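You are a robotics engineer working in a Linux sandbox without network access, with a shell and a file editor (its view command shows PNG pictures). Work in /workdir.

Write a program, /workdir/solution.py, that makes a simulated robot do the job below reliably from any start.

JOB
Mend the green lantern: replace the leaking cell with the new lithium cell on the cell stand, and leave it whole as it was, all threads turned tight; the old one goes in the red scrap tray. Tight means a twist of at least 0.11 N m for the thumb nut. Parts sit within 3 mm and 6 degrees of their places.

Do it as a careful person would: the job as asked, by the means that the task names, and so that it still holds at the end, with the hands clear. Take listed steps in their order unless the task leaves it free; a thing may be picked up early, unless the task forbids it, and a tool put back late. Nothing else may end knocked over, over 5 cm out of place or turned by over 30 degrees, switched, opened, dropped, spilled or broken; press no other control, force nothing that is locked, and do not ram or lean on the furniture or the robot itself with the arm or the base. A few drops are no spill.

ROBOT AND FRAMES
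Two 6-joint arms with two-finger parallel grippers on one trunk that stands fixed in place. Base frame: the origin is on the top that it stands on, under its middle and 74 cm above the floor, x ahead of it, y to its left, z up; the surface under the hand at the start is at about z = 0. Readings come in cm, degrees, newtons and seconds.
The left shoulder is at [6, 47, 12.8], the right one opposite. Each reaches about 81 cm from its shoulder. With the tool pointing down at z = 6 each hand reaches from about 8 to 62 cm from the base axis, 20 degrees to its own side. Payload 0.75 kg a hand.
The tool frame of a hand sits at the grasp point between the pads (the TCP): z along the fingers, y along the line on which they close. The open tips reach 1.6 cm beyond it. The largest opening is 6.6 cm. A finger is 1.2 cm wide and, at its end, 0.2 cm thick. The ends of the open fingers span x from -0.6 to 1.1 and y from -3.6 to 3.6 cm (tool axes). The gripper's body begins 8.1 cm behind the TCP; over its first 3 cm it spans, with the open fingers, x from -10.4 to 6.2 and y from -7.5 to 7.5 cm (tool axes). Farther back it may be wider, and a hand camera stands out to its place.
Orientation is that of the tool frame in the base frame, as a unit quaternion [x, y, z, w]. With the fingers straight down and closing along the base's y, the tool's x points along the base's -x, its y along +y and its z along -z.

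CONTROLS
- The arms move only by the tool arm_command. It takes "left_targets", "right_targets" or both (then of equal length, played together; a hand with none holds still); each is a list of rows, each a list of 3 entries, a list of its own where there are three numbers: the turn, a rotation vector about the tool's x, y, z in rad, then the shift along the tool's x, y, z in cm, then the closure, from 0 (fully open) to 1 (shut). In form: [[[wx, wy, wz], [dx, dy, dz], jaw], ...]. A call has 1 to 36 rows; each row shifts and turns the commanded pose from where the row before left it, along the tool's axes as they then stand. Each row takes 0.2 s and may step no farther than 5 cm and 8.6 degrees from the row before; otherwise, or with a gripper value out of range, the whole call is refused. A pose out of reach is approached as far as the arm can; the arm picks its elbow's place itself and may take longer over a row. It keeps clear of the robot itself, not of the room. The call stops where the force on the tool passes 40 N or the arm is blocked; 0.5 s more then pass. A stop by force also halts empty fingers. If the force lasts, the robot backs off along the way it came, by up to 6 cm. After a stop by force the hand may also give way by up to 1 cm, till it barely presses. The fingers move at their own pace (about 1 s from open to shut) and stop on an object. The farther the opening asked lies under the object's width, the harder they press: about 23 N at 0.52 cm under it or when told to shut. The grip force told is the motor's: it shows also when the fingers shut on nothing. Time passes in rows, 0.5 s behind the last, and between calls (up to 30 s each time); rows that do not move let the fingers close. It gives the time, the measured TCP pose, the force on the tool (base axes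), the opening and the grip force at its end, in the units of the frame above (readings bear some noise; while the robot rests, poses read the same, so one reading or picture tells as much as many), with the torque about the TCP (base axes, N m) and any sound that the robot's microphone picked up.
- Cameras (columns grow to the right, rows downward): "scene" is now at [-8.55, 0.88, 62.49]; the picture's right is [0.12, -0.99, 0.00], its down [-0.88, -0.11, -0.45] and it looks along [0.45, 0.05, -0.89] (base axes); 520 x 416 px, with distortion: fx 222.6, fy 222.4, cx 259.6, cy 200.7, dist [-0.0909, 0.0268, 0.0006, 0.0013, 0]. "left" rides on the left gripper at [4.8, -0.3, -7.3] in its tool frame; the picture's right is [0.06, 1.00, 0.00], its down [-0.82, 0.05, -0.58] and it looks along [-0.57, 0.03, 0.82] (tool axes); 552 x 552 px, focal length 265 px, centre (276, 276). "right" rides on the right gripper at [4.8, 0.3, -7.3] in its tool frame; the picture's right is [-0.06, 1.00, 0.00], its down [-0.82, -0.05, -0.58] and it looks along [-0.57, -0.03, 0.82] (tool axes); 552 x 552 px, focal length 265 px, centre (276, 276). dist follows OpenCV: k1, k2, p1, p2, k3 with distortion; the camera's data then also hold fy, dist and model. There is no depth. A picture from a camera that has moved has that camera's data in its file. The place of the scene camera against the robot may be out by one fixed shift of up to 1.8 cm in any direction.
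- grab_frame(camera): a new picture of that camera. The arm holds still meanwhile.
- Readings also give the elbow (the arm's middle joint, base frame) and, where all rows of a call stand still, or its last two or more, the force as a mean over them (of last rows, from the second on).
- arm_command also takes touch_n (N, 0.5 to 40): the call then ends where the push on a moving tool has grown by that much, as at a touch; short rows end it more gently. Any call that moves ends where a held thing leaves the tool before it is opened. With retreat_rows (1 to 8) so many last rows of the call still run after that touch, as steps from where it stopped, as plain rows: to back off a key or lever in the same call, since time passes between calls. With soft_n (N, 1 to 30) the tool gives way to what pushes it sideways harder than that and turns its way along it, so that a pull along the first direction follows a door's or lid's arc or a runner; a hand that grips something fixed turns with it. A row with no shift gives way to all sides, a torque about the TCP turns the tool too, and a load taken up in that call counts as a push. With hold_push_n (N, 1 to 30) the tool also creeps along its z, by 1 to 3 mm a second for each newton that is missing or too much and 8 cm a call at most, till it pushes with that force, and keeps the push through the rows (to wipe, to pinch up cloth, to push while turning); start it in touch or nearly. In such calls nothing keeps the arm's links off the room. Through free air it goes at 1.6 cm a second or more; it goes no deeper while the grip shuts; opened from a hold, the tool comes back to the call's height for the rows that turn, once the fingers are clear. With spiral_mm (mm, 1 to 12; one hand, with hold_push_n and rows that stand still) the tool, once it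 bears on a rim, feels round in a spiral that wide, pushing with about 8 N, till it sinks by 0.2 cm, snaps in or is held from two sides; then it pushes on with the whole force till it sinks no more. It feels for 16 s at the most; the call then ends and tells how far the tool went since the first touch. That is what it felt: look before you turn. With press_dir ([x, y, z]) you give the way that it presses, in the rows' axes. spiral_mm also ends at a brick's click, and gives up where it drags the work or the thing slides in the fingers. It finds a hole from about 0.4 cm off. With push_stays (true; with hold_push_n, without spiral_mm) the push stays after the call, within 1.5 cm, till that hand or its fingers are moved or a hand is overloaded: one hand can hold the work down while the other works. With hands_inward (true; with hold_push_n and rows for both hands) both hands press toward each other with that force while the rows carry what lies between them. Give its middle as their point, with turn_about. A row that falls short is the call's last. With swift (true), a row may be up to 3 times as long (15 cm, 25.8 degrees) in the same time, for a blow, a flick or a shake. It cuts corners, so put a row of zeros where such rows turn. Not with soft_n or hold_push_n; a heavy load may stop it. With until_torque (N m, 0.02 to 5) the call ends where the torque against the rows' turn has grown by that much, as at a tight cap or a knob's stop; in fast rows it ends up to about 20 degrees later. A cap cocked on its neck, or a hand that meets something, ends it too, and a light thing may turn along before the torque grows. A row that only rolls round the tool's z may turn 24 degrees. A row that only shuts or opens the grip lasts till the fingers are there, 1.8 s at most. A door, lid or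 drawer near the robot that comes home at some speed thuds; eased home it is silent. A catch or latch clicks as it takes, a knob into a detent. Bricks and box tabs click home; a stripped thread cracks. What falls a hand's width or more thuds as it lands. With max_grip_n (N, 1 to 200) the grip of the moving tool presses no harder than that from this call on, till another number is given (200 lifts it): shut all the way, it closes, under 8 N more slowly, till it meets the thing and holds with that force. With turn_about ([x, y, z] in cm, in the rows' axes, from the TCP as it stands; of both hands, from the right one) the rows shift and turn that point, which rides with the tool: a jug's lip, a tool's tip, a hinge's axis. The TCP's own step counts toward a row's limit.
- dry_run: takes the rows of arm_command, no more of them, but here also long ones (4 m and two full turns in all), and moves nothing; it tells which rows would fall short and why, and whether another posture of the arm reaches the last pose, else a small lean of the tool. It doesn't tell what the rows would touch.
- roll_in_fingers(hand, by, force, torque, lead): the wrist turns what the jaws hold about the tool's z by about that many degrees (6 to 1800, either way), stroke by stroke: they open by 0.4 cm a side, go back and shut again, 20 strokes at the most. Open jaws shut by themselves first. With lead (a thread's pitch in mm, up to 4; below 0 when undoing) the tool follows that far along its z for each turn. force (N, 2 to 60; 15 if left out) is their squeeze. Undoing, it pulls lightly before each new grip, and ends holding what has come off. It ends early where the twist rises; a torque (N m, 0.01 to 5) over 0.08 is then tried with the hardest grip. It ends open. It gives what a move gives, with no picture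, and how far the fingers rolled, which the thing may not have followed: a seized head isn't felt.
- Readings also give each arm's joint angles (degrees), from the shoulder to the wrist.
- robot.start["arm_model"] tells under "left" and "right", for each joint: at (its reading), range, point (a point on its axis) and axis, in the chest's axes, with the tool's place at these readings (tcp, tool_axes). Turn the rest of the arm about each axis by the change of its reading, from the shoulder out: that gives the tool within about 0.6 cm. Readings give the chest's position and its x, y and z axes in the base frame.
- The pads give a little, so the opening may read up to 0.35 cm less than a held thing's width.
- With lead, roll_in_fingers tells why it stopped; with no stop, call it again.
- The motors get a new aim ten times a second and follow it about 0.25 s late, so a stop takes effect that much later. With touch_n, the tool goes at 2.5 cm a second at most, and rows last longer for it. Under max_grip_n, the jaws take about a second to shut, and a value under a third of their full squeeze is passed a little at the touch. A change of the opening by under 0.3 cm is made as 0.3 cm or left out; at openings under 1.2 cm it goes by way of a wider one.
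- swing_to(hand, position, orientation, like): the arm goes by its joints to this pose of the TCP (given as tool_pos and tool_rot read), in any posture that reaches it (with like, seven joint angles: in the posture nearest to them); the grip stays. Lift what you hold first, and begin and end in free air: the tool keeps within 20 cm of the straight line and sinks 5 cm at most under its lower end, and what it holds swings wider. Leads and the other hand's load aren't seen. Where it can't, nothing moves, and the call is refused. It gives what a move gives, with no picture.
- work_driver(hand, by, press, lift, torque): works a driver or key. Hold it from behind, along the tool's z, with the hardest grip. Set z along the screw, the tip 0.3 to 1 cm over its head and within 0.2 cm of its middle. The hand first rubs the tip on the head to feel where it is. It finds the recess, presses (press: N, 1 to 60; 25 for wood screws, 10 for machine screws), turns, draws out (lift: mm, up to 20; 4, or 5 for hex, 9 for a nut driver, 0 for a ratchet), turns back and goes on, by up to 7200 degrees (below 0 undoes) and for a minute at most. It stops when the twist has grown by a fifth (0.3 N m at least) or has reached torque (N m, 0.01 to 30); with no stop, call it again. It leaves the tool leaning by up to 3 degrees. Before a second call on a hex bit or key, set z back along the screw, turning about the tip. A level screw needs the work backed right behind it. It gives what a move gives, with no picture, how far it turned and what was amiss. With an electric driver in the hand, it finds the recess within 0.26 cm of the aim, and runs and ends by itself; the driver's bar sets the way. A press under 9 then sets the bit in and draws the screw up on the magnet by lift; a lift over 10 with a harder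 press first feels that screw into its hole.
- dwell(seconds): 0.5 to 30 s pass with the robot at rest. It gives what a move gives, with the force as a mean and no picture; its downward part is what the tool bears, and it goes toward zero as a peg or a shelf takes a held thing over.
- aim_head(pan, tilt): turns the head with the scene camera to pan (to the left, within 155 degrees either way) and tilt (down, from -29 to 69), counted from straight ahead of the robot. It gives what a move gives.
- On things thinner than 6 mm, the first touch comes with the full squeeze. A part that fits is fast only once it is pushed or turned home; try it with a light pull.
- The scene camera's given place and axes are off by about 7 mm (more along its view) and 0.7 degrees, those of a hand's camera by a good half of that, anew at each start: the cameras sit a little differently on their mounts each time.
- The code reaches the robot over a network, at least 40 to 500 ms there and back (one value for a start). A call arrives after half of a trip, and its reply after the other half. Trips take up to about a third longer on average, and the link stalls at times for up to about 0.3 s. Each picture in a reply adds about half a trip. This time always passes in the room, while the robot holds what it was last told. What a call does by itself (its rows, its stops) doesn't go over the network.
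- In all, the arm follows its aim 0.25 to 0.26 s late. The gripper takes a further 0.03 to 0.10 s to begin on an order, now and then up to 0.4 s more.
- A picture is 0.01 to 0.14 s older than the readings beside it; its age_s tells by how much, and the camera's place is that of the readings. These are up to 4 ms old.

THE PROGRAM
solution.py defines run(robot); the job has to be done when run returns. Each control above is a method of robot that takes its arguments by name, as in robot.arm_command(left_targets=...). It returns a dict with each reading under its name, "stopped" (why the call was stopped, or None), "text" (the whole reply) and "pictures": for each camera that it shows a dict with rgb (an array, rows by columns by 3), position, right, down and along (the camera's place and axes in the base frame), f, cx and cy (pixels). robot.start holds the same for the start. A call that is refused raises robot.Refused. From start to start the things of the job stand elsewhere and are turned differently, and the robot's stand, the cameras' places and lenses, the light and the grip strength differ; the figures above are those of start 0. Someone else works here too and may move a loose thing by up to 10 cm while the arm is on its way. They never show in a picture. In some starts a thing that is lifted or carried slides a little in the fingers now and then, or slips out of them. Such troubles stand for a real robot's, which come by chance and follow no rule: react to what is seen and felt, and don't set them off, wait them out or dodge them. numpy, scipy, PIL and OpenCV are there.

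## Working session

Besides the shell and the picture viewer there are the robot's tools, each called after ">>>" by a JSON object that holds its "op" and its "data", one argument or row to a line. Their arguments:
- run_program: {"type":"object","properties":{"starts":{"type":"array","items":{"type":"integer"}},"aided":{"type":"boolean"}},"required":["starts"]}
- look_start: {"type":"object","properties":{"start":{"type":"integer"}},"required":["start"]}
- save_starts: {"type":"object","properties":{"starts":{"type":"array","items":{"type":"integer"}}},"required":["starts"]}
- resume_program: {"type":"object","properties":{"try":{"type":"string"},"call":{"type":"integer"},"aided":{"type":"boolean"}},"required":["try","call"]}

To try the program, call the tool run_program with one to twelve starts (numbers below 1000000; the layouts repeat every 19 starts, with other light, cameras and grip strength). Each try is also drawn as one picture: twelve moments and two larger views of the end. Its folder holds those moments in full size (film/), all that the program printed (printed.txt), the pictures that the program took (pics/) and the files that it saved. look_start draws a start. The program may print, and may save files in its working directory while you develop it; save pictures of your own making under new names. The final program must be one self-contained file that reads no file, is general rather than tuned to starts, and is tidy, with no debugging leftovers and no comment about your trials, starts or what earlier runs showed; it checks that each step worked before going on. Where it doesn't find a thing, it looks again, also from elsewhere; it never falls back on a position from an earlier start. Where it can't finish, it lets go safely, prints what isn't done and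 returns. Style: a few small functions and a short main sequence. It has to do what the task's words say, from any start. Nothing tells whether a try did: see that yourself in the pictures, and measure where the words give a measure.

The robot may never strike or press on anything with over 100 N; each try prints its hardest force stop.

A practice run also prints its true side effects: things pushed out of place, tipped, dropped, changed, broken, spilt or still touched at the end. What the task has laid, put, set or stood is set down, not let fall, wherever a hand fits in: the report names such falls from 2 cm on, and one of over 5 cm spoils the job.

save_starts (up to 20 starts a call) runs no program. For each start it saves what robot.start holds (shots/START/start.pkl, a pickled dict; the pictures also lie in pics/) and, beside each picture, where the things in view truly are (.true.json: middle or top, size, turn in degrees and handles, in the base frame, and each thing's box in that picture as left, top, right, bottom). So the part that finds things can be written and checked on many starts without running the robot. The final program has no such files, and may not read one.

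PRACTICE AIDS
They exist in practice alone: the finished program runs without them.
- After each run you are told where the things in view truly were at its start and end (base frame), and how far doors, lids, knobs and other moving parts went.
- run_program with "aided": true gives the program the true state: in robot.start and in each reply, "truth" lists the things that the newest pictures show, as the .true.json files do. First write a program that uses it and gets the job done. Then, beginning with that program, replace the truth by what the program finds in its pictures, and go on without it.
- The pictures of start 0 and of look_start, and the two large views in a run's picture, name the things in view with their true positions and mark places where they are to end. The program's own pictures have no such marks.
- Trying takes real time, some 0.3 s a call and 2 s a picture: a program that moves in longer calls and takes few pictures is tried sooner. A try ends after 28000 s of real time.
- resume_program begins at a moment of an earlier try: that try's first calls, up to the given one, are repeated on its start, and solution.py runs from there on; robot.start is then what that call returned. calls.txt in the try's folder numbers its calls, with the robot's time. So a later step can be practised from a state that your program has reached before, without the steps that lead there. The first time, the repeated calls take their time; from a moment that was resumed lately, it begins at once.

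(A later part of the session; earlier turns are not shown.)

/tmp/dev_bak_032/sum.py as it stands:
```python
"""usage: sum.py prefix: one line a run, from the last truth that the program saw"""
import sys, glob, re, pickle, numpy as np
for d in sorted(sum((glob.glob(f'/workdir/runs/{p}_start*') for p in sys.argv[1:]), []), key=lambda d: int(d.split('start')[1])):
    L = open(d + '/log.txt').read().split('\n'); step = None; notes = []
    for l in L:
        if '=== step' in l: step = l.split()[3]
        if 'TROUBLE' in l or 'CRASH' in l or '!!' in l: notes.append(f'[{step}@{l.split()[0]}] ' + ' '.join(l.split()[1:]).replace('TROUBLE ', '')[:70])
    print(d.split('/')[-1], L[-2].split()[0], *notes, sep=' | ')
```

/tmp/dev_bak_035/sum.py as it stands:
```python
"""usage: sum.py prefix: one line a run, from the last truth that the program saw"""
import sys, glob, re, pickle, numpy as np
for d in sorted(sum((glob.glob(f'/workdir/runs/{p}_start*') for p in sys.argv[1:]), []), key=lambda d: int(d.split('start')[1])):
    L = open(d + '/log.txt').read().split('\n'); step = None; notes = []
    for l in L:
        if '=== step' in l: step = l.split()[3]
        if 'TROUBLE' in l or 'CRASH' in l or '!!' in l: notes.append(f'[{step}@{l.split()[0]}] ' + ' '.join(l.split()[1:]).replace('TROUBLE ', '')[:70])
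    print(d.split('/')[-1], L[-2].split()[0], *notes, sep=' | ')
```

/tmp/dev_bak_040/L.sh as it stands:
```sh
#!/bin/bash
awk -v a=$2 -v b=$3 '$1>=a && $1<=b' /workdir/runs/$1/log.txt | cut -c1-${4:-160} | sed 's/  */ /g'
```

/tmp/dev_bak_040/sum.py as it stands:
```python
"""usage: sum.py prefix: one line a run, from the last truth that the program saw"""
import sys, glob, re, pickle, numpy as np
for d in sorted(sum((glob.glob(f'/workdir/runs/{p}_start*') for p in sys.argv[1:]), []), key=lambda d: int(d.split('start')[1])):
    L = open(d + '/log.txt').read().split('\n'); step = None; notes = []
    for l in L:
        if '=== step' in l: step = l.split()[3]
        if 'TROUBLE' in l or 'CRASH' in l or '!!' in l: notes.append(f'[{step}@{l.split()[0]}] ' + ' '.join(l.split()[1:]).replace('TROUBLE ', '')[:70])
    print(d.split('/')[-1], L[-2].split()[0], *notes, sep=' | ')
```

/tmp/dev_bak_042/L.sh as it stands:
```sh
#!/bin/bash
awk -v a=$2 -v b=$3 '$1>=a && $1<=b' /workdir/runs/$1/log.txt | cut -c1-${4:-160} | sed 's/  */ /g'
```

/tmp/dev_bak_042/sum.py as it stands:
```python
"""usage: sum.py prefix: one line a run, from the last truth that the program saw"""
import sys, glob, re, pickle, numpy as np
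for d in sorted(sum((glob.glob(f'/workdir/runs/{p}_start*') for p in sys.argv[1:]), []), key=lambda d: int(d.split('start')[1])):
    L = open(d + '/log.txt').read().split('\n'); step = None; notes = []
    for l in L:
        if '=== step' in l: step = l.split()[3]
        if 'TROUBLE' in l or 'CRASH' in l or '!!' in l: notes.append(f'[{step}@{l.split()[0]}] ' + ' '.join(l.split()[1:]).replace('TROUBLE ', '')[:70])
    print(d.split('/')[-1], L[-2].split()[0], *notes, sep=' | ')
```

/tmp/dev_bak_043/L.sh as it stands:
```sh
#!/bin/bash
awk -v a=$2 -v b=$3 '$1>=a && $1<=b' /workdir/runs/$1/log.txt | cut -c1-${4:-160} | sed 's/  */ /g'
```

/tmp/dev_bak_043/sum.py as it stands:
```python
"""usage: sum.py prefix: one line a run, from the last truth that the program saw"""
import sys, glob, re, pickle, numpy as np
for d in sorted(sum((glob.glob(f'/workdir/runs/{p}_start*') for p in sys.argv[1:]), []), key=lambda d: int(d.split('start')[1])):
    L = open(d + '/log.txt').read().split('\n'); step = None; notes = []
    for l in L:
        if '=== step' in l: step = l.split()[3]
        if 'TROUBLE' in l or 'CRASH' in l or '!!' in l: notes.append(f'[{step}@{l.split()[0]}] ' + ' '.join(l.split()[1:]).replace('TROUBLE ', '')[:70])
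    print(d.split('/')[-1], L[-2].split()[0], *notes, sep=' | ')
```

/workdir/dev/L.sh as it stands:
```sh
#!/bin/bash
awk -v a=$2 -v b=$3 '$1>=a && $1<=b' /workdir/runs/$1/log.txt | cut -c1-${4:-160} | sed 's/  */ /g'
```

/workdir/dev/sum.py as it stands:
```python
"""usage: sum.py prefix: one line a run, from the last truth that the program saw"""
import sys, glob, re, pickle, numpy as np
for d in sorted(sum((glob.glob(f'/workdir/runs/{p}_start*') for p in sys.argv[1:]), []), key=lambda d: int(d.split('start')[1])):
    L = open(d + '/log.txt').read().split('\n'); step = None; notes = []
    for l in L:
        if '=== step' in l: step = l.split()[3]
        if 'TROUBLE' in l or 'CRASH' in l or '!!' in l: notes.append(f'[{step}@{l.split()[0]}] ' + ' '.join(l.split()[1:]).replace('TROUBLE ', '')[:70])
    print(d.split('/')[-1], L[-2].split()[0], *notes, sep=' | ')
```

```bash
cd /workdir && python3 dev/sum.py 044 && grep -n "=== step\|TROUBLE\|calibrated\|pinpoint" runs/044_start1011/log.txt | cut -c1-220 | sed 's/  */ /g'; grep -n " hold cover" runs/044_start1011/log.txt | cut -c1-200 | sed 's/  */ /g' | head -30
```

```text
044_start1007 | 865 | [5@384] !! arm_command stopped in row 9 (right hand): the held thing left the  | [5@384] the leaking cell has slipped from the fingers | [5@390] the leaking cell has slipped from the fingers
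044_start1011 | 1337 | [7@627] the cover does not go in | [7@891] the cover does not go in | [7@1163] the cover does not go in | [7@1238] the cover has slipped from the fingers | [7@1242] the cover has slipped from the fingers | [7@1331] the globe does not stand where it was put
1: 0 === step 0 find_things clock 0
37: 36 calibrated left [-0.02 0.29 -0.38 -4.24 3.18 -2.51 -0.42 0.28 0.18 -0.14 0.25 1.54] [31.51 9.98 0. ] 46.41 true [31.5, 8.9] z0.0 yaw -136.0 tilt 0
38: 36 === step 1 draw_lantern_near clock 77.6
43: 39 === step 2 take_off_nut clock 84.8
193: 164 === step 3 take_off_cover clock 324.8
250: 218 === step 4 tell_cells_apart clock 437.8
261: 227 === step 5 scrap_old_cell clock 457.3
328: 302 calibrated right [-0. 0.18 -0.24 -1.97 -2.11 -3.83 -0.46 -0.2 0.1 0.46 -0.27 -0.05] [ 33.67 -24.89 0. ] 89.87 true [32.5, -25.0] z0.0 yaw -90.0 tilt 0
368: 341 === step 6 fit_new_cell clock 695.9
383: 357 pinpoint [31.7 9.14 0. ] 51.94 true [31.6, 8.2] z0.0 yaw -129.0 tilt 0
438: 409 === step 7 fit_cover clock 847.9
450: 422 pinpoint [31.63 9.14 0. ] 51.53 true [31.6, 8.2] z0.0 yaw -130.0 tilt 0
639: 627 TROUBLE the cover does not go in
680: 670 === step 7 fit_cover clock 1316.4
692: 683 pinpoint [31.69 9.17 0. ] 51.85 true [31.6, 8.3] z0.0 yaw -130.0 tilt 0
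886: 891 TROUBLE the cover does not go in
927: 934 === step 7 fit_cover clock 1790.9
940: 948 pinpoint [31.84 9.12 0. ] 50.84 true [31.8, 8.2] z0.0 yaw -131.0 tilt 0
1141:1163 TROUBLE the cover does not go in
1183:1207 === step 7 fit_cover clock 2282.3
1195:1220 pinpoint [32.02 9.11 0. ] 49.83 true [31.9, 8.2] z0.0 yaw -132.0 tilt 0
1214:1238 TROUBLE the cover has slipped from the fingers
1215:1242 TROUBLE the cover has slipped from the fingers
1223:1249 === step 7 fit_cover clock 2364.4
1309:1331 TROUBLE the globe does not stand where it was put
218: 185 hold cover [ 0.2 -0. 1.08] axis [0.07 0.05] true [31.6, 8.3] z5.6 yaw -130.0 tilt 1 est [31.66 9.11 7.34] z 5.64 w 5.51
227: 195 hold cover [ 0.2 -0. 1.08] axis [0.07 0.05] true [31.7, 8.3] z16.6 yaw -130.0 tilt 0 est [31.75 9.15 18.35] z 16.65 w 5.51
239: 208 hold cover [ 0.2 -0. 1.08] axis [0.07 0.05] true [17.6, 13.9] z2.0 yaw -72.0 tilt 1 est [17.52 14.4 3.67] z 1.97 w 5.51
464: 437 hold cover [ 0.36 -0.01 1.01] axis [-0.2 -0.05] true [17.2, 13.8] z1.8 yaw -71.0 tilt 0 est [17.11 14.37 3.5 ] z 1.8 w 5.51
475: 449 hold cover [ 0.36 -0.01 1.01] axis [-0.2 -0.05] true [17.2, 13.8] z16.5 yaw -72.0 tilt 0 est [17.12 14.37 18.22] z 16.52 w 5.51
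477: 452 hold cover [ 0.36 -0.01 1.01] axis [-0.2 -0.05] true [28.9, 4.9] z16.5 yaw -128.0 tilt 0 est [28.95 5.75 18.26] z 16.56 w 5.51
485: 460 hold cover [ 0.36 -0.01 1.01] axis [-0.2 -0.05] true [31.6, 8.3] z13.0 yaw -127.0 tilt 0 est [31.6 9.16 14.68] z 12.98 w 5.51
502: 478 hold cover [ 0.36 -0.01 1.01] axis [-0.2 -0.05] true [31.6, 8.2] z5.6 yaw -128.0 tilt 0 est [31.6 9.13 7.31] z 5.61 w 5.51
510: 487 hold cover [ 0.36 -0.01 1.01] axis [-0.2 -0.05] true [31.6, 8.2] z5.7 yaw -128.0 tilt 0 est [31.63 9.09 7.34] z 5.64 w 5.51
522: 500 hold cover [ 0.36 -0.01 1.01] axis [-0.2 -0.05] true [31.6, 8.3] z5.6 yaw -128.0 tilt 0 est [31.63 9.18 7.21] z 5.51 w 5.51
534: 513 hold cover [ 0.36 -0.01 1.01] axis [-0.2 -0.05] true [31.7, 8.3] z5.5 yaw -128.0 tilt 0 est [31.72 9.22 7.21] z 5.51 w 5.51
546: 526 hold cover [ 0.36 -0.01 1.01] axis [-0.2 -0.05] true [31.5, 8.2] z5.3 yaw -128.0 tilt 0 est [31.53 9.1 6.96] z 5.26 w 5.51
553: 534 hold cover [ 0.36 -0.01 1.01] axis [-0.2 -0.05] true [31.6, 8.4] z5.6 yaw -127.0 tilt 0 est [31.6 9.26 7.21] z 5.51 w 5.51
561: 543 hold cover [ 0.36 -0.01 1.01] axis [-0.2 -0.05] true [31.6, 8.1] z5.6 yaw -128.0 tilt 0 est [31.65 8.99 7.26] z 5.56 w 5.51
570: 553 hold cover [ 0.36 -0.01 1.01] axis [-0.2 -0.05] true [31.4, 8.3] z5.6 yaw -128.0 tilt 1 est [31.46 9.18 7.3 ] z 5.6 w 5.51
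576: 560 hold cover [ 0.36 -0.01 1.01] axis [-0.2 -0.05] true [31.7, 8.3] z5.6 yaw -128.0 tilt 1 est [31.7 9.15 7.2 ] z 5.5 w 5.51
588: 573 hold cover [ 0.36 -0.01 1.01] axis [-0.2 -0.05] true [31.8, 8.7] z5.6 yaw -127.0 tilt 1 est [31.86 9.59 7.23] z 5.53 w 5.51
600: 586 hold cover [ 0.36 -0.01 1.01] axis [-0.2 -0.05] true [31.3, 8.1] z5.6 yaw -128.0 tilt 1 est [31.37 8.94 7.23] z 5.53 w 5.51
613: 600 hold cover [ 0.36 -0.01 1.01] axis [-0.2 -0.05] true [31.5, 8.6] z5.6 yaw -128.0 tilt 1 est [31.5 9.44 7.21] z 5.51 w 5.51
621: 609 hold cover [ 0.36 -0.01 1.01] axis [-0.2 -0.05] true [31.7, 8.1] z5.5 yaw -128.0 tilt 1 est [31.72 8.99 7.15] z 5.45 w 5.51
630: 619 hold cover [ 0.36 -0.01 1.01] axis [-0.2 -0.05] true [31.3, 8.4] z5.5 yaw -127.0 tilt 1 est [31.36 9.22 7.2 ] z 5.5 w 5.51
640: 629 hold cover [ 0.36 -0.01 1.01] axis [-0.2 -0.05] true [31.8, 8.3] z5.5 yaw -128.0 tilt 1 est [31.79 9.14 7.11] z 5.41 w 5.51
649: 639 hold cover [ 0.36 -0.01 1.01] axis [-0.2 -0.05] true [31.9, 8.2] z16.4 yaw -128.0 tilt 1 est [31.89 9.11 18.12] z 16.42 w 5.51
664: 656 hold cover [ 0.36 -0.01 1.01] axis [-0.2 -0.05] true [18.8, 2.2] z2.2 yaw -75.0 tilt 1 est [19.01 2.83 3.72] z 2.02 w 5.51
709: 699 hold cover [ 0.39 -0.02 1.04] axis [-0.11 -0.23] true [18.8, 2.2] z1.6 yaw -75.0 tilt 0 est [19. 2.81 3.22] z 1.52 w 5.51
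720: 711 hold cover [ 0.39 -0.02 1.04] axis [-0.11 -0.23] true [18.9, 2.2] z16.6 yaw -75.0 tilt 0 est [19.04 2.73 18.3 ] z 16.6 w 5.51
722: 714 hold cover [ 0.39 -0.02 1.04] axis [-0.11 -0.23] true [29.0, 4.9] z16.4 yaw -126.0 tilt 1 est [29.07 5.72 18.19] z 16.49 w 5.51
729: 721 hold cover [ 0.39 -0.02 1.04] axis [-0.11 -0.23] true [31.8, 8.3] z13.1 yaw -125.0 tilt 1 est [31.8 9.14 14.85] z 13.15 w 5.51
747: 740 hold cover [ 0.39 -0.02 1.04] axis [-0.11 -0.23] true [31.6, 8.4] z5.8 yaw -125.0 tilt 0 est [31.65 9.28 7.53] z 5.83 w 5.51
757: 751 hold cover [ 0.39 -0.02 1.04] axis [-0.11 -0.23] true [31.6, 8.4] z5.5 yaw -126.0 tilt 0 est [31.64 9.23 7.18] z 5.48 w 5.51
```

```bash
cd /workdir && dev/L.sh 044_start1011 409 527 190
```

```text
 409 fit #64 n7 q 0.61 [31.77 9.24 -0.22] d [ 0.07 0.1 -0.22] yaw 51.52 lean 0.65
 409 fit #64 n7 wide q 0.61 [31.77 9.24 -0.24] d [ 0.07 0.1 -0.24] yaw 51.52 lean 0.65
 409 measure lantern True [31.65 9.14 0. ] 51.52 None proud -0.24 true [31.6, 8.2] z0.0 yaw -130.0 tilt 0
 409 fit #64 n2 q 0.62 [30.25 7.69 0.5 ] d [-0.09 0.21 0. ] yaw 51.52 lean 0.03
 409 measure new cell True [30.25 7.69 0.5 ] 51.52 [-2.12 0.5 ] proud 0.0 true [30.2, 6.7] z0.5 yaw -79.0 tilt 0
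 409 === step 7 fit_cover clock 847.9
 410 l move [31.65 9.14 19.5 ] err [0.05 0.04 0.06] [ 0.2 -0. 0.3] F [-1.6, 1.8, -2.0] w 3.27
 412 fit #65 n7 q 0.64 [31.77 9.2 -0.25] d [ 0.11 0.06 -0.25] yaw 51.57 lean 0.64
 412 fit #65 n7 wide q 0.65 [31.77 9.2 -0.27] d [ 0.11 0.06 -0.27] yaw 51.56 lean 0.64
 412 measure lantern True [31.63 9.16 0. ] 51.56 None proud -0.27 true [31.6, 8.2] z0.0 yaw -130.0 tilt 0
 413 l move [31.63 9.16 19. ] err [-0.02 0.03 0.12] [-0. 0.1 -0.2] F [-0.2, -0.3, -0.7] w 3.27
 415 fit #66 n7 q 0.68 [31.6 9.02 -0.27] d [-0.03 -0.13 -0.27] yaw 48.82 lean 0.82
 416 l move [31.63 9.16 19. ] err [ 0.04 -0. -0.26] [-0.1 0.4 -0.2] F [-0.6, 0.6, -1.1] w 3.27
 418 fit #67 n7 q 0.64 [31.76 9.21 -0.24] d [ 0.13 0.05 -0.24] yaw 51.61 lean 0.64
 419 l move [31.67 9.15 19.5 ] err [ 0. -0.05 0.18] [ 0.1 -0.2 -0. ] F [0.6, -1.1, -0.5] w 3.27
 420 l move [31.63 9.16 19. ] err [-0.07 -0.05 0.01] [0.1 0.2 0.2] F [0.1, 0.0, 0.0] w 3.27
 422 fit #68 n7 q 0.6 [31.51 9.22 -0.23] d [-0.11 0.06 -0.23] yaw 54.15 lean 0.29
 422 pinpoint [31.63 9.14 0. ] 51.53 true [31.6, 8.2] z0.0 yaw -130.0 tilt 0
 423 l grip 6.6 -> 6.57 0.0 [31.6 9.21 19.1 ]
 424 l move [17.25 14.17 19.5 ] err [ 0.14 -0. -0. ] [-0.2 -0.3 -0. ] F [1.1, -2.0, 2.3] w 6.57
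 426 fit #69 n5 q 0.77 [17.32 14.17 -0.07] d [ 0.07 -0. -0.07] yaw 109.19 lean 0.19
 426 measure cover True [17.32 14.16 0. ] 109.19 None proud -0.07 true [17.2, 13.6] z0.0 yaw -72.0 tilt 0
 427 l grip 7.1 -> 6.57 0.3 [17.36 14.19 19.48]
 428 l move [17.4 13.93 12.7 ] err [0.01 0. 0.06] [-0. -0.1 0. ] F [1.1, -0.9, 0.9] w 6.57
 430 fit #70 n5 q 0.78 [17.24 14.17 -0. ] d [-0.09 0. -0. ] yaw 109.57 lean 0.37
 430 measure cover True [17.23 14.15 0. ] 109.57 None proud -0.0 true [17.2, 13.6] z0.0 yaw -72.0 tilt 0
 431 l move [17.32 13.92 12.7 ] err [0.05 0. 0.06] [-0.1 -0.1 -0.1] F [1.1, -0.7, -0.1] w 6.57
 432 l move [17.32 13.92 12.7 ] err [-0.03 0.08 0.06] [-0.1 0.2 -0.1] F [-0.3, 0.9, -1.0] w 6.57
 433 l move [17.32 13.92 3.5 ] err [0.04 0.02 0.02] [-0.1 0. 0.1] F [0.3, 0.2, -0.7] w 6.57
 434 l grip 0 -> 5.51 19.9 [17.3 13.83 3.55]
 435 l move [17.32 13.92 5.5 ] err [-0.08 0.12 -0.09] [ 0. 0.1 -0.1] F [0.8, -1.7, -1.6] w 5.51
 437 hold cover [ 0.36 -0.01 1.01] axis [-0.2 -0.05] true [17.2, 13.8] z1.8 yaw -71.0 tilt 0 est [17.11 14.37 3.5 ] z 1.8 w 5.51
 438 l move [17.24 14.02 6.87] err [-0.03 0.02 -0.14] [ 0.1 0.2 -0.1] F [-0.3, -0.1, -1.9] w 5.51
 439 l move [17.24 14.02 8.34] err [-0.06 -0.03 0.08] [ 0. -0.2 0.1] F [0.9, -2.5, -0.1] w 5.51
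 440 l move [17.24 14.02 9.81] err [-0.06 0.02 -0.11] [0.1 0.1 0.2] F [0.0, -1.7, -2.7] w 5.51
 441 l move [17.24 14.02 11.28] err [ 0.08 -0.01 0.03] [0. 0.1 0.2] F [-0.7, -0.7, -1.8] w 5.51
 442 l move [17.24 14.02 12.75] err [-0.02 -0.05 0. ] [-0.1 0.1 0. ] F [1.6, -0.7, -1.8] w 5.51
 443 l move [17.24 14.02 14.22] err [ 0.02 -0.07 0.02] [ 0.1 -0.3 0. ] F [1.2, -0.5, -2.0] w 5.51
 444 l move [17.24 14.02 15.69] err [-0.03 0.11 0.01] [-0.1 0. -0.2] F [0.3, -1.5, -0.6] w 5.51
 445 l move [17.24 14.02 17.16] err [-0.02 -0. -0.03] [0. 0. 0.] F [-0.1, -1.2, -0.9] w 5.51
 446 l move [17.24 14.02 18.63] err [ 0.03 0.04 -0.02] [0. 0.1 0.1] F [-0.2, -0.1, -2.3] w 5.51
 447 l move [17.24 14.02 20.1 ] err [ 0.01 -0. 0.01] [ 0. 0. -0.] F [0.9, -0.1, -1.9] w 5.51
 449 hold cover [ 0.36 -0.01 1.01] axis [-0.2 -0.05] true [17.2, 13.8] z16.5 yaw -72.0 tilt 0 est [17.12 14.37 18.22] z 16.52 w 5.51
 450 l move [28.8 5.57 20.12] err [-0.06 -0.11 0.02] [0.2 0.1 0. ] F [-0.8, 2.4, -3.1] w 5.51
 452 hold cover [ 0.36 -0.01 1.01] axis [-0.2 -0.05] true [28.9, 4.9] z16.5 yaw -128.0 tilt 0 est [28.95 5.75 18.26] z 16.56 w 5.51
 452 fit #73 n7 q 0.74 [31.92 9.05 -0.22] d [ 0.3 -0.09 -0.22] yaw 49.5 lean 0.32
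 453 l move [31.41 8.85 20.11] err [ 0.02 -0.04 -0.34] [ 0.4 -0.1 0.1] F [0.1, -2.5, -0.3] w 5.51
 454 l move [31.41 8.85 18.71] err [-0.02 -0.04 -0.1 ] [ 0.2 -0.2 0.2] F [2.4, -3.6, 0.1] w 5.51
 455 l move [31.41 8.85 18.71] err [ 0.03 -0.01 -0.04] [ 0. -0.1 0. ] F [1.2, -1.3, -1.3] w 5.51
 456 l move [31.41 8.85 16.91] err [-0.02 -0.01 0.15] [0.1 0. 0.1] F [-1.4, 1.3, -1.5] w 5.51
 457 l PUSH [31.41 8.85 16.78] err [-0.08 0.09 -0.06] [0.3 0.1 0.1] F [-2.3, 3.2, -3.7] w 5.51
 458 l PUSH [31.41 8.85 16.51] err [-0.04 0.02 0.05] [ 0. 0. -0.2] F [-2.1, 2.0, -2.0] w 5.51
 460 hold cover [ 0.36 -0.01 1.01] axis [-0.2 -0.05] true [31.6, 8.3] z13.0 yaw -127.0 tilt 0 est [31.6 9.16 14.68] z 12.98 w 5.51
 461 l move [31.41 8.85 16.31] err [-0.01 0.02 0.1 ] [-0. -0. -0.2] F [-0.3, 1.3, -2.3] w 5.51
 462 l PUSH [31.41 8.85 15.93] err [ 0.06 -0.06 0.08] [-0.3 0. -0. ] F [0.3, -0.3, -1.4] w 5.51
 463 l PUSH [31.41 8.85 15.46] err [-0.02 -0.01 -0.02] [ 0.1 0. -0. ] F [0.5, -0.6, -1.8] w 5.51
 464 l PUSH [31.41 8.85 14.98] err [-0. 0.01 -0.07] [-0. 0. -0.] F [-0.6, 0.3, -1.9] w 5.51
 465 l PUSH [31.41 8.85 14.51] err [-0.03 0.07 -0.03] [-0. 0.1 -0. ] F [-0.1, -0.9, -1.3] w 5.51
 466 l PUSH [31.41 8.85 14. ] err [-0.06 0.03 -0.02] [ 0.2 0.1 -0. ] F [-1.1, 3.3, -4.1] w 5.51
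 467 l PUSH [31.41 8.85 13.52] err [-0.02 0.03 0.09] [-0. 0. -0.] F [-0.7, 1.6, -2.4] w 5.51
 468 l PUSH [31.41 8.85 13.04] err [-0.02 0.04 0.08] [0. 0. 0.1] F [-0.9, 0.8, -1.6] w 5.51
 469 l PUSH [31.41 8.85 12.56] err [ 0. -0.03 0.06] [-0.2 -0.1 0.1] F [-1.1, -0.8, -0.4] w 5.51
 470 l PUSH [31.41 8.85 12.08] err [-0.04 0.04 0.11] [-0. -0.1 0.1] F [-1.0, 0.5, -2.5] w 5.51
 471 l PUSH [31.41 8.85 11.6 ] err [ 0. -0.01 0.13] [-0.2 -0.1 0.1] F [0.6, 0.7, -1.9] w 5.51
 472 l PUSH [31.41 8.85 11.12] err [-0.05 0.04 0.08] [-0.1 -0.1 -0.1] F [-0.8, 2.0, -2.4] w 5.51
 473 l PUSH [31.41 8.85 10.64] err [-0.02 0.02 0.05] [-0.3 -0.1 -0.1] F [0.5, 0.7, -1.8] w 5.51
 474 l PUSH [31.41 8.85 10.16] err [-0.03 -0.03 0.04] [-0.1 -0.1 -0. ] F [0.4, 0.2, -1.8] w 5.51
 475 l PUSH [31.41 8.85 9.69] err [ 0.03 -0.03 0.05] [-0.3 -0.1 -0.1] F [1.0, -2.0, -0.6] w 5.51
 476 l PUSH [31.41 8.85 9.21] err [-0.03 -0. -0.01] [-0. -0.1 -0. ] F [1.0, -0.3, -2.1] w 5.51
 478 hold cover [ 0.36 -0.01 1.01] axis [-0.2 -0.05] true [31.6, 8.2] z5.6 yaw -128.0 tilt 0 est [31.6 9.13 7.31] z 5.61 w 5.51
 479 l move [31.41 8.85 9.01] err [ 0.02 -0.05 0.11] [-0.2 -0. 0.1] F [1.5, -0.4, -2.4] w 5.51
 480 l move [31.41 8.85 9.01] err [-0.01 0.08 -0.13] [ 0.4 -0.1 0.1] F [0.9, -1.9, -1.0] w 5.51
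 481 l move [31.41 8.85 9.01] err [ 0.04 -0.01 -0.1 ] [ 0. -0.1 0.1] F [2.4, -3.8, -0.8] w 5.51
 482 l PUSH [31.41 8.85 8.44] err [0. 0.01 0.08] [-0.2 0.1 -0.3] F [0.7, -0.7, -2.3] w 5.51
 483 l PUSH [31.41 8.85 7.97] err [ 0.02 -0.02 0.39] [-0.3 0. -0.2] F [-0.7, 1.6, 1.5] w 5.51
 484 l PUSH [31.41 8.85 7.51] err [ 0.05 -0.05 0.84] [-0.7 -0.2 -0.1] F [-0.3, 2.8, 5.9] w 5.51
 485 l PUSH [31.41 8.85 9.21] err [ 0.01 -0.04 0.05] [-0.1 -0.1 0.1] F [2.4, -4.1, -1.0] w 5.51
 487 hold cover [ 0.36 -0.01 1.01] axis [-0.2 -0.05] true [31.6, 8.2] z5.7 yaw -128.0 tilt 0 est [31.63 9.09 7.34] z 5.64 w 5.51
 488 l move [31.41 8.85 9.01] err [-0. 0.07 0.08] [-0. 0. -0.2] F [-2.2, 0.5, -2.4] w 5.51
 489 l move [31.41 8.85 9.01] err [ 0.06 -0.02 0.09] [-0.3 -0.1 0.1] F [-0.5, -1.5, -1.5] w 5.51
 490 l move [31.41 8.85 9.01] err [ 0.02 -0.07 0.09] [-0.3 -0.1 0.1] F [1.5, -1.2, -1.3] w 5.51
 491 l move [31.41 8.85 9.01] err [-0.05 0.01 -0.1 ] [ 0.2 0.1 -0.1] F [-0.5, 1.2, -1.7] w 5.51
 492 l move [31.41 8.85 9.01] err [ 0.02 -0.12 0.12] [-0.5 -0.1 -0.1] F [2.2, -2.8, -1.4] w 5.51
 493 l move [31.41 8.85 9.01] err [-0.05 0.03 0.16] [ 0. 0. -0.1] F [0.0, -1.0, -1.0] w 5.51
 494 l move [31.41 8.85 9.01] err [-0.05 -0.04 0.01] [-0.1 -0. -0.1] F [0.7, -1.6, -0.7] w 5.51
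 495 l PUSH [31.41 8.85 8.64] err [-0.06 0.03 -0.05] [ 0.1 -0.1 -0. ] F [0.4, 0.4, -1.1] w 5.51
 496 l PUSH [31.41 8.85 8.26] err [-0.03 0.05 0.09] [-0.2 -0. 0. ] F [0.7, -2.5, 1.5] w 5.51
 497 l PUSH [31.41 8.85 7.88] err [ 0.04 -0.03 0.45] [-0.4 -0.1 0.1] F [1.1, -0.2, 6.5] w 5.51
 498 l PUSH [31.41 8.85 9.21] err [ 0. 0.04 -0.1 ] [0.1 0. 0.2] F [-0.4, -0.5, -2.9] w 5.51
 500 hold cover [ 0.36 -0.01 1.01] axis [-0.2 -0.05] true [31.6, 8.3] z5.6 yaw -128.0 tilt 0 est [31.63 9.18 7.21] z 5.51 w 5.51
 501 l move [31.51 8.98 9.01] err [-0.15 -0.03 -0.09] [ 0.1 -0. 0.1] F [-0.4, 1.3, -1.9] w 5.51
 502 l move [31.51 8.98 9.01] err [-0.06 -0.1 0.01] [-0.1 -0.1 -0. ] F [1.4, -1.2, -1.3] w 5.51
 503 l move [31.51 8.98 9.01] err [-0.09 -0.07 0.02] [-0. -0.1 0. ] F [-1.2, -1.3, -1.8] w 5.51
 504 l move [31.51 8.98 9.01] err [-0.08 -0.01 0.04] [ 0.1 -0.1 0.2] F [-0.7, -0.6, -2.5] w 5.51
 505 l move [31.51 8.98 9.01] err [-0.09 0.02 0.04] [ 0.2 -0. 0.1] F [-2.6, 1.6, -3.2] w 5.51
 506 l move [31.51 8.98 9.01] err [-0.09 -0.01 0.04] [ 0.2 -0.1 0. ] F [-2.6, -1.3, -1.6] w 5.51
 507 l move [31.51 8.98 9.01] err [-0.05 -0.04 0.05] [ 0.1 -0.1 0.2] F [0.1, -3.1, -1.9] w 5.51
 508 l PUSH [31.51 8.98 8.67] err [ 0.01 -0.1 0.05] [-0.2 -0.1 0.1] F [0.5, -4.8, -0.5] w 5.51
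 509 l PUSH [31.51 8.98 8.28] err [ 0.01 -0.09 0.09] [-0.2 -0.1 -0.1] F [-2.3, 1.2, -3.0] w 5.51
 510 l PUSH [31.51 8.98 7.89] err [ 0.05 -0.12 0.46] [-0.4 -0.1 0.2] F [-0.9, -1.4, 6.5] w 5.51
 511 l PUSH [31.51 8.98 9.21] err [-0.01 -0.04 -0.09] [-0. -0.2 0. ] F [1.3, -3.3, -1.0] w 5.51
 513 hold cover [ 0.36 -0.01 1.01] axis [-0.2 -0.05] true [31.7, 8.3] z5.5 yaw -128.0 tilt 0 est [31.72 9.22 7.21] z 5.51 w 5.51
 514 l move [31.31 8.73 9.01] err [0.24 0.15 0. ] [-0.1 -0. 0.1] F [-0.6, 0.9, -1.4] w 5.51
 515 l move [31.31 8.73 9.01] err [0.19 0.02 0.1 ] [-0.1 0.2 0. ] F [0.1, -0.3, -0.8] w 5.51
 516 l move [31.31 8.73 9.01] err [ 0.17 -0.02 0.01] [-0.2 0. 0. ] F [-0.5, 1.6, -0.7] w 5.51
 517 l move [31.31 8.73 9.01] err [ 0.01 0.15 -0.2 ] [ 0.2 0.1 -0. ] F [-1.5, 2.3, -4.6] w 5.51
 518 l move [31.31 8.73 9.01] err [ 0.16 -0.04 0.18] [-0.2 0.2 0. ] F [1.3, 0.2, 0.7] w 5.51
 519 l move [31.31 8.73 9.01] err [0.07 0.02 0.01] [-0.1 0.2 -0. ] F [1.4, -2.3, -0.4] w 5.51
 520 l move [31.31 8.73 9.01] err [0.05 0.04 0.01] [-0. 0.1 -0.1] F [1.1, -1.1, -1.6] w 5.51
 521 l PUSH [31.31 8.73 8.64] err [0.05 0.06 0.02] [ 0. 0.1 -0.1] F [-1.7, 2.5, -1.6] w 5.51
 522 l PUSH [31.31 8.73 8.26] err [0.07 0.04 0.08] [0.2 0.2 0.1] F [-0.8, 0.2, 2.2] w 5.51
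 523 l PUSH [31.31 8.73 7.89] err [ 0.12 -0.01 0.46] [-0.2 0.1 -0.3] F [0.3, 0.0, 8.7] w 5.51
 524 l PUSH [31.31 8.73 9.21] err [ 0. 0.08 -0.34] [0.1 0.1 0.1] F [0.6, -1.6, -1.3] w 5.51
 526 hold cover [ 0.36 -0.01 1.01] axis [-0.2 -0.05] true [31.5, 8.2] z5.3 yaw -128.0 tilt 0 est [31.53 9.1 6.96] z 5.26 w 5.51
 527 l move [31.35 9. 9.01] err [ 0.02 -0.03 -0.16] [-0.1 -0.1 -0.3] F [0.8, -1.1, -2.7] w 5.51
```

```bash
cd /workdir && dev/L.sh 044_start1011 0 39 190; for d in runs/041_start* runs/04[24]_start*; do grep "calibrated" $d/log.txt | sed 's/  */ /g' | awk -v d=$(basename $d) '{print d, $0}' | cut -c1-130; done
```

```text
 0 === step 0 find_things clock 0
 1 l move [32.01 47.01 25. ] err [-0.18 0.16 0.19] [ 0.3 -0.7 0. ] F [-0.7, 0.6, -1.2] w 6.6
 2 r move [ 31.99 -46.99 25. ] err [-0.09 -0.08 -0.27] [-1. -0.2 0.2] F [0.2, 0.3, -0.2] w 6.6
 4 spot [31.4 8.3 0. ] 0.92
 4 spot [30.25 16.75 0. ] 1.0
 4 spot [ 32.83 -26.08 0. ] 0.88
 5 l move [32.01 47.01 25. ] err [-0.05 -0.1 -0.09] [0.4 0.3 0.1] F [-1.0, 0.3, -1.8] w 6.6
 6 r move [ 31.99 -46.99 25. ] err [-0.19 0.03 -0.22] [-0.3 0.4 -0.4] F [-1.7, -0.3, -1.1] w 6.6
 7 l grip 2.6 -> 2.61 0.0 [31.99 46.93 24.97]
 10 l grip 6.6 -> 6.6 0.1 [31.99 46.93 24.98]
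 13 l move [28.66 12.48 24. ] err [ 0.13 0.02 -0.31] [-0.5 0.9 -0.1] F [-0.2, 0.0, 0.1] w 6.6
 15 fit #2 n14 q 0.51 [30.17 6.66 0.23] d [-1.23 -1.64 0.23] yaw -8.36 lean 3.96
 15 fit #2 n14 wide q 0.73 [30.38 6.29 0.08] d [-1.02 -2.01 0.08] yaw 47.14 lean 4.72
 15 fit #2 n14 wide q 0.73 [30.38 6.29 0.08] d [-1.02 -2.01 0.08] yaw 47.14 lean 4.72
 15 spot [31. 7.25 0. ] 0.75
 15 fit #2 n14 wide q 0.73 [30.38 6.29 0.08] d [-0.62 -0.96 0.08] yaw 47.16 lean 4.72
 16 l move [34.68 13.18 23. ] err [ 0. 0.03 -0.13] [-0.1 0.2 -0. ] F [-1.1, 2.0, -1.5] w 6.6
 18 fit #3 n14 q 0.41 [32.06 8.23 -0.11] d [ 0.31 -0.9 -0.11] yaw -12.22 lean 3.12
 18 fit #3 n14 wide q 0.79 [31.93 8.6 -0.16] d [ 0.18 -0.53 -0.16] yaw 46.48 lean 1.55
 19 l move [35.8 13.79 20. ] err [ 0.14 -0.07 -0.18] [0. 0.3 0.2] F [3.9, -2.5, 1.9] w 6.6
 21 fit #4 n14 q 0.37 [33.43 8.69 -0.36] d [ 1.1 -0.21 -0.36] yaw 31.61 lean 4.14
 21 fit #4 n14 wide q 0.68 [33.71 8.26 -0.33] d [ 1.38 -0.64 -0.33] yaw 40.8 lean 5.91
 22 l move [31.9 10.89 21. ] err [ 0.1 0.04 -0. ] [-0.1 -0. 0.2] F [0.4, -0.2, -0.5] w 6.6
 24 fit #5 n14 q 0.56 [33.03 9.02 0. ] d [ 0.87 -0.91 0. ] yaw 43.22 lean 4.61
 24 fit #5 n14 wide q 0.77 [32.95 9.68 -0.15] d [ 0.79 -0.25 -0.15] yaw 48.39 lean 3.08
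 25 l move [25.94 18.58 20. ] err [-0.02 0.09 0.11] [-0.1 -0.3 -0.1] F [0.5, -0.6, 0.0] w 6.6
 27 fit #6 n14 q 0.73 [32.67 9.39 0.63] d [ 1. -1. 0.63] yaw 48.06 lean 0.6
 27 fit #6 n14 wide q 0.72 [32.67 9.4 0.69] d [ 0.99 -1. 0.69] yaw 47.97 lean 0.84
 28 l move [30.85 10.78 20. ] err [ 0.01 -0.06 -0.1 ] [-0. 0.1 -0.2] F [-2.5, 2.7, -2.3] w 6.6
 30 fit #7 n14 q 0.69 [31.92 10.52 -0.09] d [-0.57 0.88 -0.09] yaw 49.52 lean 1.4
 30 fit #7 n14 wide q 0.69 [31.92 10.53 -0.1 ] d [-0.57 0.88 -0.1 ] yaw 49.52 lean 1.41
 31 l move [25.93 8.61 20. ] err [-0.01 -0.02 -0.02] [-0.1 -0.1 0.1] F [0.7, -2.1, 1.2] w 6.6
 33 fit #8 n14 q 0.79 [31.96 9.61 0.09] d [ 0.23 -0.55 0.09] yaw 52.69 lean 3.14
 34 l move [27.68 9.18 23. ] err [-0.01 0.04 0.05] [-0. -0.1 -0.1] F [-0.5, -0.5, -0.6] w 6.6
 36 fit #9 n14 q 0.74 [31.35 11.03 -0.11] d [-0.2 0.84 -0.11] yaw 48.37 lean 1.82
 36 fit #9 n14 wide q 0.74 [31.34 11.03 -0.12] d [-0.2 0.84 -0.12] yaw 48.38 lean 1.82
 36 calibrated left [-0.02 0.29 -0.38 -4.24 3.18 -2.51 -0.42 0.28 0.18 -0.14 0.25 1.54] [31.51 9.98 0. ] 46.41 true [31.5, 8.9] z0.0 yaw -136.0 tilt 0
 36 === step 1 draw_lantern_near clock 77.6
 37 l move [31.51 9.98 19.5 ] err [0.03 0.09 0.13] [-0. 0. -0.2] F [0.2, -0.8, 0.4] w 6.6
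 39 fit #10 n14 q 0.72 [31.58 9.92 -0.05] d [ 0.07 -0.06 -0.05] yaw 45.13 lean 0.47
 39 fit #10 n14 wide q 0.72 [31.58 9.92 -0.05] d [ 0.07 -0.06 -0.05] yaw 45.13 lean 0.47
 39 measure lantern True [31.51 9.83 0. ] 45.13 None proud -0.05 true [31.5, 8.9] z0.0 yaw -136.0 tilt 0
 39 === step 2 take_off_nut clock 84.8
041_start118  39 calibrated left [ 0. 0.15 0.22 -4.01 2.77 -2.23 -0.33 -0.01 -0.03 -0.05 0.12 0.15] [31.31 9.84 0. ] 44.89 true [3
041_start118  301 calibrated right [ 0. 0.34 -0.51 -2.29 -1.22 -4.52 0.27 0.08 -0.02 0.31 -0.53 0.09] [ 33.61 -25.54 0. ] 90.24 tr
041_start119  36 calibrated right [ 0. 0.07 0.1 0.08 0.15 0.18 -0.04 0.13 0.07 0.1 0.07 -0.03] [26.14 -6.69 0. ] 85.05 true [26.3,
041_start120  36 calibrated left [ 0. 0.24 -0.08 0.23 -1.43 -2.67 0.11 0.29 0.2 0.06 0.18 0.06] [11.87 18.64 0. ] 32.45 true [11.5
041_start120  302 calibrated right [-0. 0.54 -1.25 -4.31 -3.05 2.34 -0.28 0.03 1.14 0.42 0.71 0.13] [37.49 -4.87 0. ] -50.62 true 
041_start121  36 calibrated right [-0. 0.03 0.08 -2.31 -0.39 5.1 -0.35 -0.05 -0.07 0.08 -0.03 0.08] [17.36 0.05 0. ] 5.37 true [16
041_start121  98 calibrated right [-0. -0.01 0.14 -2.3 -0.43 5.08 -0.41 -0.13 -0.11 -0. -0.05 0.07] [17.08 -2.97 0. ] 5.1 true [16
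041_start121  365 calibrated left [-0. -0. 0.16 0.5 0.3 -2.72 -0.17 0.13 0.02 0.03 0.02 0.06] [16.44 -1.8 0. ] 14.59 true [16.7, -
041_start122  36 calibrated right [ 0. -0.27 -0.11 4.23 -1.72 1.91 0.19 0.13 0.07 0.08 -0.07 -0. ] [26.34 -5.18 0. ] 32.93 true [2
041_start122  302 calibrated left [ 0. -0.28 0.05 -2.1 0.74 -0.13 0.31 0.42 0.22 0.01 -0.09 -0.01] [27.53 -5.18 0. ] 42.36 true [2
041_start124  36 calibrated left [-0. 0.02 -0.25 1.76 -1.16 -1.54 0.09 0.08 0.13 0.08 0.01 -0.04] [36.04 12.55 0. ] 74.41 true [35
041_start125  36 calibrated left [-0. -0.07 -0.2 4.31 -1.97 -8.56 0.24 0.44 0.5 0.19 0.48 -0.11] [31.69 2.19 0. ] 74.8 true [31.9,
041_start125  97 calibrated left [ 0. -0.02 -0.28 4.29 -2. -8.48 0.28 0.49 0.51 0.2 0.41 -0.14] [28.52 7.42 0. ] 75.0 true [28.6, 
041_start125  359 calibrated right [ 0. -0.39 -1.09 1.39 0.62 5.6 0.28 -0.63 0.51 0.38 0.31 0.04] [ 32.73 -24.03 0. ] -89.05 true 
041_start126  36 calibrated left [-0. 0.23 0.08 1.54 2.33 -1.45 -0.03 0.01 0.05 0.09 0.13 -0.04] [16.23 12.46 0. ] -79.19 true [17
041_start127  36 calibrated left [-0. -0.18 -0.12 1.41 0.75 -3.74 -0.02 0.2 0.16 0.06 0.15 0.04] [30.24 2.53 0. ] 51.26 true [30.8
041_start127  98 calibrated left [-0. -0.15 -0.15 1.42 0.78 -3.76 0.02 0.24 0.2 0.04 0.18 0.06] [27.52 7.05 0. ] 50.72 true [28.1,
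041_start127  358 calibrated right [ 0. 0.08 -0.38 1.35 -1.29 -2.76 0.68 -0.03 -0.24 0.25 -0.59 0.28] [ 33.22 -30.06 0. ] 91.38 tr
041_start128  36 calibrated left [-0. 0.11 0.09 0.8 0.77 1.67 -0.29 -0.18 -0.08 0.14 -0.05 0.01] [35.17 6.88 0. ] -66.87 true [35.
041_start128  97 calibrated left [-0. 0.1 0.09 0.84 0.79 1.57 -0.31 -0.28 -0.21 0.1 -0.18 0.01] [27.89 7.49 0. ] -67.34 true [28.4
041_start128  357 calibrated right [-0. 0.07 0.12 -1.8 0.72 -2.25 0.09 0.23 0.32 0.42 -0.07 0.05] [40.14 -7.7 0. ] 13.45 true [40.
041_start129  36 calibrated right [-0. 0.06 -0.05 0.04 0.46 -3.35 -0.36 0.06 0.11 0.02 0.37 0.03] [30.73 0.09 0. ] 70.71 true [30.
041_start129  98 calibrated right [-0. 0.09 -0.11 -0. 0.51 -3.34 -0.43 0.11 0.16 -0.04 0.32 0.01] [27.55 -6.92 0. ] 70.89 true [27
041_start130  36 calibrated left [-0. -0.13 -0.29 4.36 -0.48 1.72 0.3 0.08 -0.05 0.02 -0.03 0.07] [43.36 19.04 0. ] -58.27 true [4
041_start130  299 calibrated right [-0. 0.16 -0.21 -7.32 1.44 -3.61 0.53 -0.46 0.36 0.56 0.37 -0.08] [ 32.82 -14.56 0. ] 38.92 tru
042_start133  36 calibrated left [-0. -0.03 -0.19 -2.88 -2.06 -1.68 0.37 0.21 0.21 -0. 0.09 0.05] [31.29 1.78 0. ] 89.77 true [29.
042_start133  118 calibrated left [-0. -0.06 -0.15 -2.91 -2.07 -1.73 0.34 0.13 0.11 0.01 0.05 0.04] [31.28 1.8 0. ] 89.72 true [29
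042_start133  215 calibrated left [-0. -0.02 -0.21 -2.91 -2.06 -1.69 0.35 0.22 0.16 0.02 0.09 0. ] [28.56 7.43 0. ] 88.84 true [27
042_start133  478 calibrated right [-0. -0.64 -1.09 6.19 -0.34 0.75 1.17 -0.01 0.6 1.23 -0.72 0.35] [ 32.68 -23.11 0. ] -88.25 tru
042_start138  36 calibrated right [-0. 0.06 0.15 0.03 0.06 0.23 -0.13 -0.02 0.02 0.08 0.06 -0.02] [26.16 -6.68 0. ] 84.98 true [26
042_start138  70 calibrated left [-0. 0.42 -0.16 -0.28 -3.04 0.53 0.26 0.21 0.23 -0.16 0.1 -0.2 ] [27.61 -6.82 0. ] 84.88 true [26
042_start143  36 calibrated left [-0. 0.03 -0.03 1.77 -1.26 -1.55 -0.05 0.03 0. 0.05 -0.01 0.06] [35.96 12.57 0. ] 74.45 true [35.
042_start143  117 calibrated left [-0. 0.09 -0.09 1.8 -1.21 -1.58 -0.06 0.01 0.01 0.08 0.01 0.07] [35.95 12.56 0. ] 74.47 true [35
042_start148  36 calibrated left [ 0. -0.01 -0. 2.31 -0.84 0.75 -0.05 0.42 0.5 0.02 0.6 -0.12] [30.61 -0.39 0. ] 69.91 true [30.8,
042_start148  132 calibrated left [-0. -0.61 0.83 1.17 -1.03 0.03 -0.14 -0.07 0.07 0.52 0.88 -2.62] [31.34 -0.14 0. ] -109.29 true
042_start148  195 calibrated left [-0. -0.17 0.21 1.73 -1.11 1.07 -0.02 0.05 0.41 -0.22 0.87 -0.74] [20.24 3.8 0. ] -107.96 true [
042_start148  455 calibrated right [-0. 0.25 -0.78 -0.29 0.95 -3.72 0.28 -0.24 -0.11 0.34 -0.45 0.05] [ 27.61 -35.19 0. ] 90.18 tr
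044_start1007  36 calibrated left [ 0. -0.14 0.1 -2.64 -2.24 -1.9 0.18 0.3 0.27 0.1 0.49 0.01] [31.12 1.77 0. ] -89.64 true [29.8,
044_start1007  97 calibrated left [ 0. -0.17 0.15 -2.78 -2.28 -1.78 0.16 0.34 0.21 -0. 0.39 0.04] [28.5 7.46 0. ] -90.34 true [27.
044_start1007  361 calibrated right [ 0. -0.1 -0.49 6.38 0.12 0.5 0.26 0.16 -0.02 0.32 -0.62 -0.02] [ 31.97 -23.49 0. ] 92.07 true
044_start1011  36 calibrated left [-0.02 0.29 -0.38 -4.24 3.18 -2.51 -0.42 0.28 0.18 -0.14 0.25 1.54] [31.51 9.98 0. ] 46.41 true 
044_start1011  302 calibrated right [-0. 0.18 -0.24 -1.97 -2.11 -3.83 -0.46 -0.2 0.1 0.46 -0.27 -0.05] [ 33.67 -24.89 0. ] 89.87 t
```

```bash
cd /workdir && python3 dev/view.py 044_start1011 /tmp/a.png 3 4 5 --crop 130 --which -1 --size 520 --cols 3; dev/L.sh 042_start148 98 133 150 | grep -v " move "
```

```text
 99 fit #18 n14 q 0.52 [30.91 -0.35 -0.01] d [ 0.17 0.06 -0.01] yaw -45.99 lean 0.71
 99 fit #18 n14 wide q 0.74 [30.74 -0.34 -0.03] d [ 0.01 0.06 -0.03] yaw -110.9 lean 0.07
 102 fit #19 n14 q 0.2 [32.37 1.52 -0.09] d [-1.18 0.62 -0.09] yaw -85.42 lean 2.51
 102 fit #19 n14 wide q 0.84 [30.38 2.85 -1.12] d [-3.17 1.95 -1.12] yaw -93.73 lean 10.52
 102 fit #19 n14 wide q 0.84 [30.38 2.85 -1.12] d [-3.17 1.95 -1.12] yaw -93.73 lean 10.52
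 102 spot [33.21 2.36 0. ] 0.58
 105 fit #20 n14 q 0.43 [32.54 0.72 -0.02] d [-1.01 -0.18 -0.02] yaw -83.15 lean 2.25
 105 fit #20 n14 wide q 0.49 [33.91 1.4 -0.26] d [ 0.36 0.5 -0.26] yaw -102.14 lean 3.7
 105 fit #20 n14 wide q 0.49 [33.91 1.4 -0.26] d [ 0.36 0.5 -0.26] yaw -102.14 lean 3.7
 105 spot [32.83 0.83 0. ] 0.83
 105 fit #20 n14 wide q 0.66 [33.88 1.42 -0.05] d [ 1.05 0.58 -0.05] yaw -102.6 lean 4.49
 108 fit #21 n14 q 0.32 [32.41 1.15 -0.38] d [-1.14 0.24 -0.38] yaw -87.15 lean 1.09
 108 fit #21 n14 wide q 0.85 [33.59 1.69 -0.48] d [ 0.03 0.78 -0.48] yaw -110.02 lean 5.72
 108 fit #21 n14 wide q 0.85 [33.59 1.69 -0.48] d [ 0.03 0.78 -0.48] yaw -110.02 lean 5.72
 108 spot [32. 2. 0.] 0.83
 108 fit #21 n14 wide q 0.52 [32.96 1.91 -0.44] d [ 0.96 -0.09 -0.44] yaw -110.25 lean 4.08
 111 fit #22 n14 q 0.39 [32.79 1.76 -0.02] d [-0.32 1.35 -0.02] yaw -91.39 lean 3.05
 111 fit #22 n14 wide q 0.49 [33.2 1.57 -0.15] d [ 0.1 1.17 -0.15] yaw -44.36 lean 3.86
 111 fit #22 n14 wide q 0.49 [33.2 1.57 -0.15] d [ 0.1 1.17 -0.15] yaw -44.36 lean 3.86
 111 spot [32.75 1. 0. ] 0.83
 111 fit #22 n14 wide q 0.5 [33.27 1.62 -0.11] d [ 0.52 0.62 -0.11] yaw -40.35 lean 4.18
 114 fit #23 n14 q 0.27 [32.62 0.71 0.06] d [-0.49 0.31 0.06] yaw -93.51 lean 0.59
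 114 fit #23 n14 wide q 0.8 [33.47 1.73 1.17] d [0.36 1.33 1.17] yaw -112.21 lean 7.63
 114 fit #23 n14 wide q 0.8 [33.47 1.73 1.17] d [0.36 1.33 1.17] yaw -112.21 lean 7.63
 114 spot [33.14 0.71 0. ] 0.75
 114 fit #23 n14 wide q 0.8 [33.47 1.73 1.17] d [0.33 1.02 1.17] yaw -112.21 lean 7.63
 117 fit #24 n14 q 0.42 [33.07 1.81 0.19] d [-0.04 1.4 0.19] yaw -92.65 lean 2.68
 117 fit #24 n14 wide q 0.7 [33.69 2.85 0.24] d [0.58 2.45 0.24] yaw -115.23 lean 7.44
 117 fit #24 n14 wide q 0.7 [33.69 2.85 0.24] d [0.58 2.45 0.24] yaw -115.23 lean 7.44
 117 spot [32.75 1.5 0. ] 0.83
 117 fit #24 n14 wide q 0.51 [33.44 2.35 0.09] d [0.69 0.85 0.09] yaw -111.01 lean 2.89
 120 fit #25 n14 q 0.58 [34.23 1.53 -0.11] d [ 1.12 1.12 -0.11] yaw -87.17 lean 4.86
 120 fit #25 n14 wide q 0.64 [33.91 1.84 -0.07] d [ 0.81 1.44 -0.07] yaw -103.3 lean 4.2
 123 fit #26 n14 q 0.84 [32.06 -0.01 -0.08] d [-0.04 -0.1 -0.08] yaw -100.83 lean 0.91
 126 fit #27 n14 q 0.83 [30.54 0.43 -0.27] d [-1.54 0.49 -0.27] yaw -100.61 lean 4.38
 129 fit #28 n14 q 0.64 [32.43 0.04 0.3 ] d [1.58 0.24 0.3 ] yaw -108.79 lean 3.55
 129 fit #28 n14 wide q 0.66 [32.44 0.04 0.34] d [1.59 0.24 0.34] yaw -108.81 lean 3.64
 132 fit #29 n14 q 0.84 [31.99 -0.08 0.25] d [ 0.64 -0.24 0.25] yaw -112.26 lean 4.0
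 132 calibrated left [-0. -0.61 0.83 1.17 -1.03 0.03 -0.14 -0.07 0.07 0.52 0.88 -2.62] [31.34 -0.14 0. ] -109.29 true [30.8, 0.1] z0.0 yaw
 132 === step 1 draw_lantern_near clock 296.4
```

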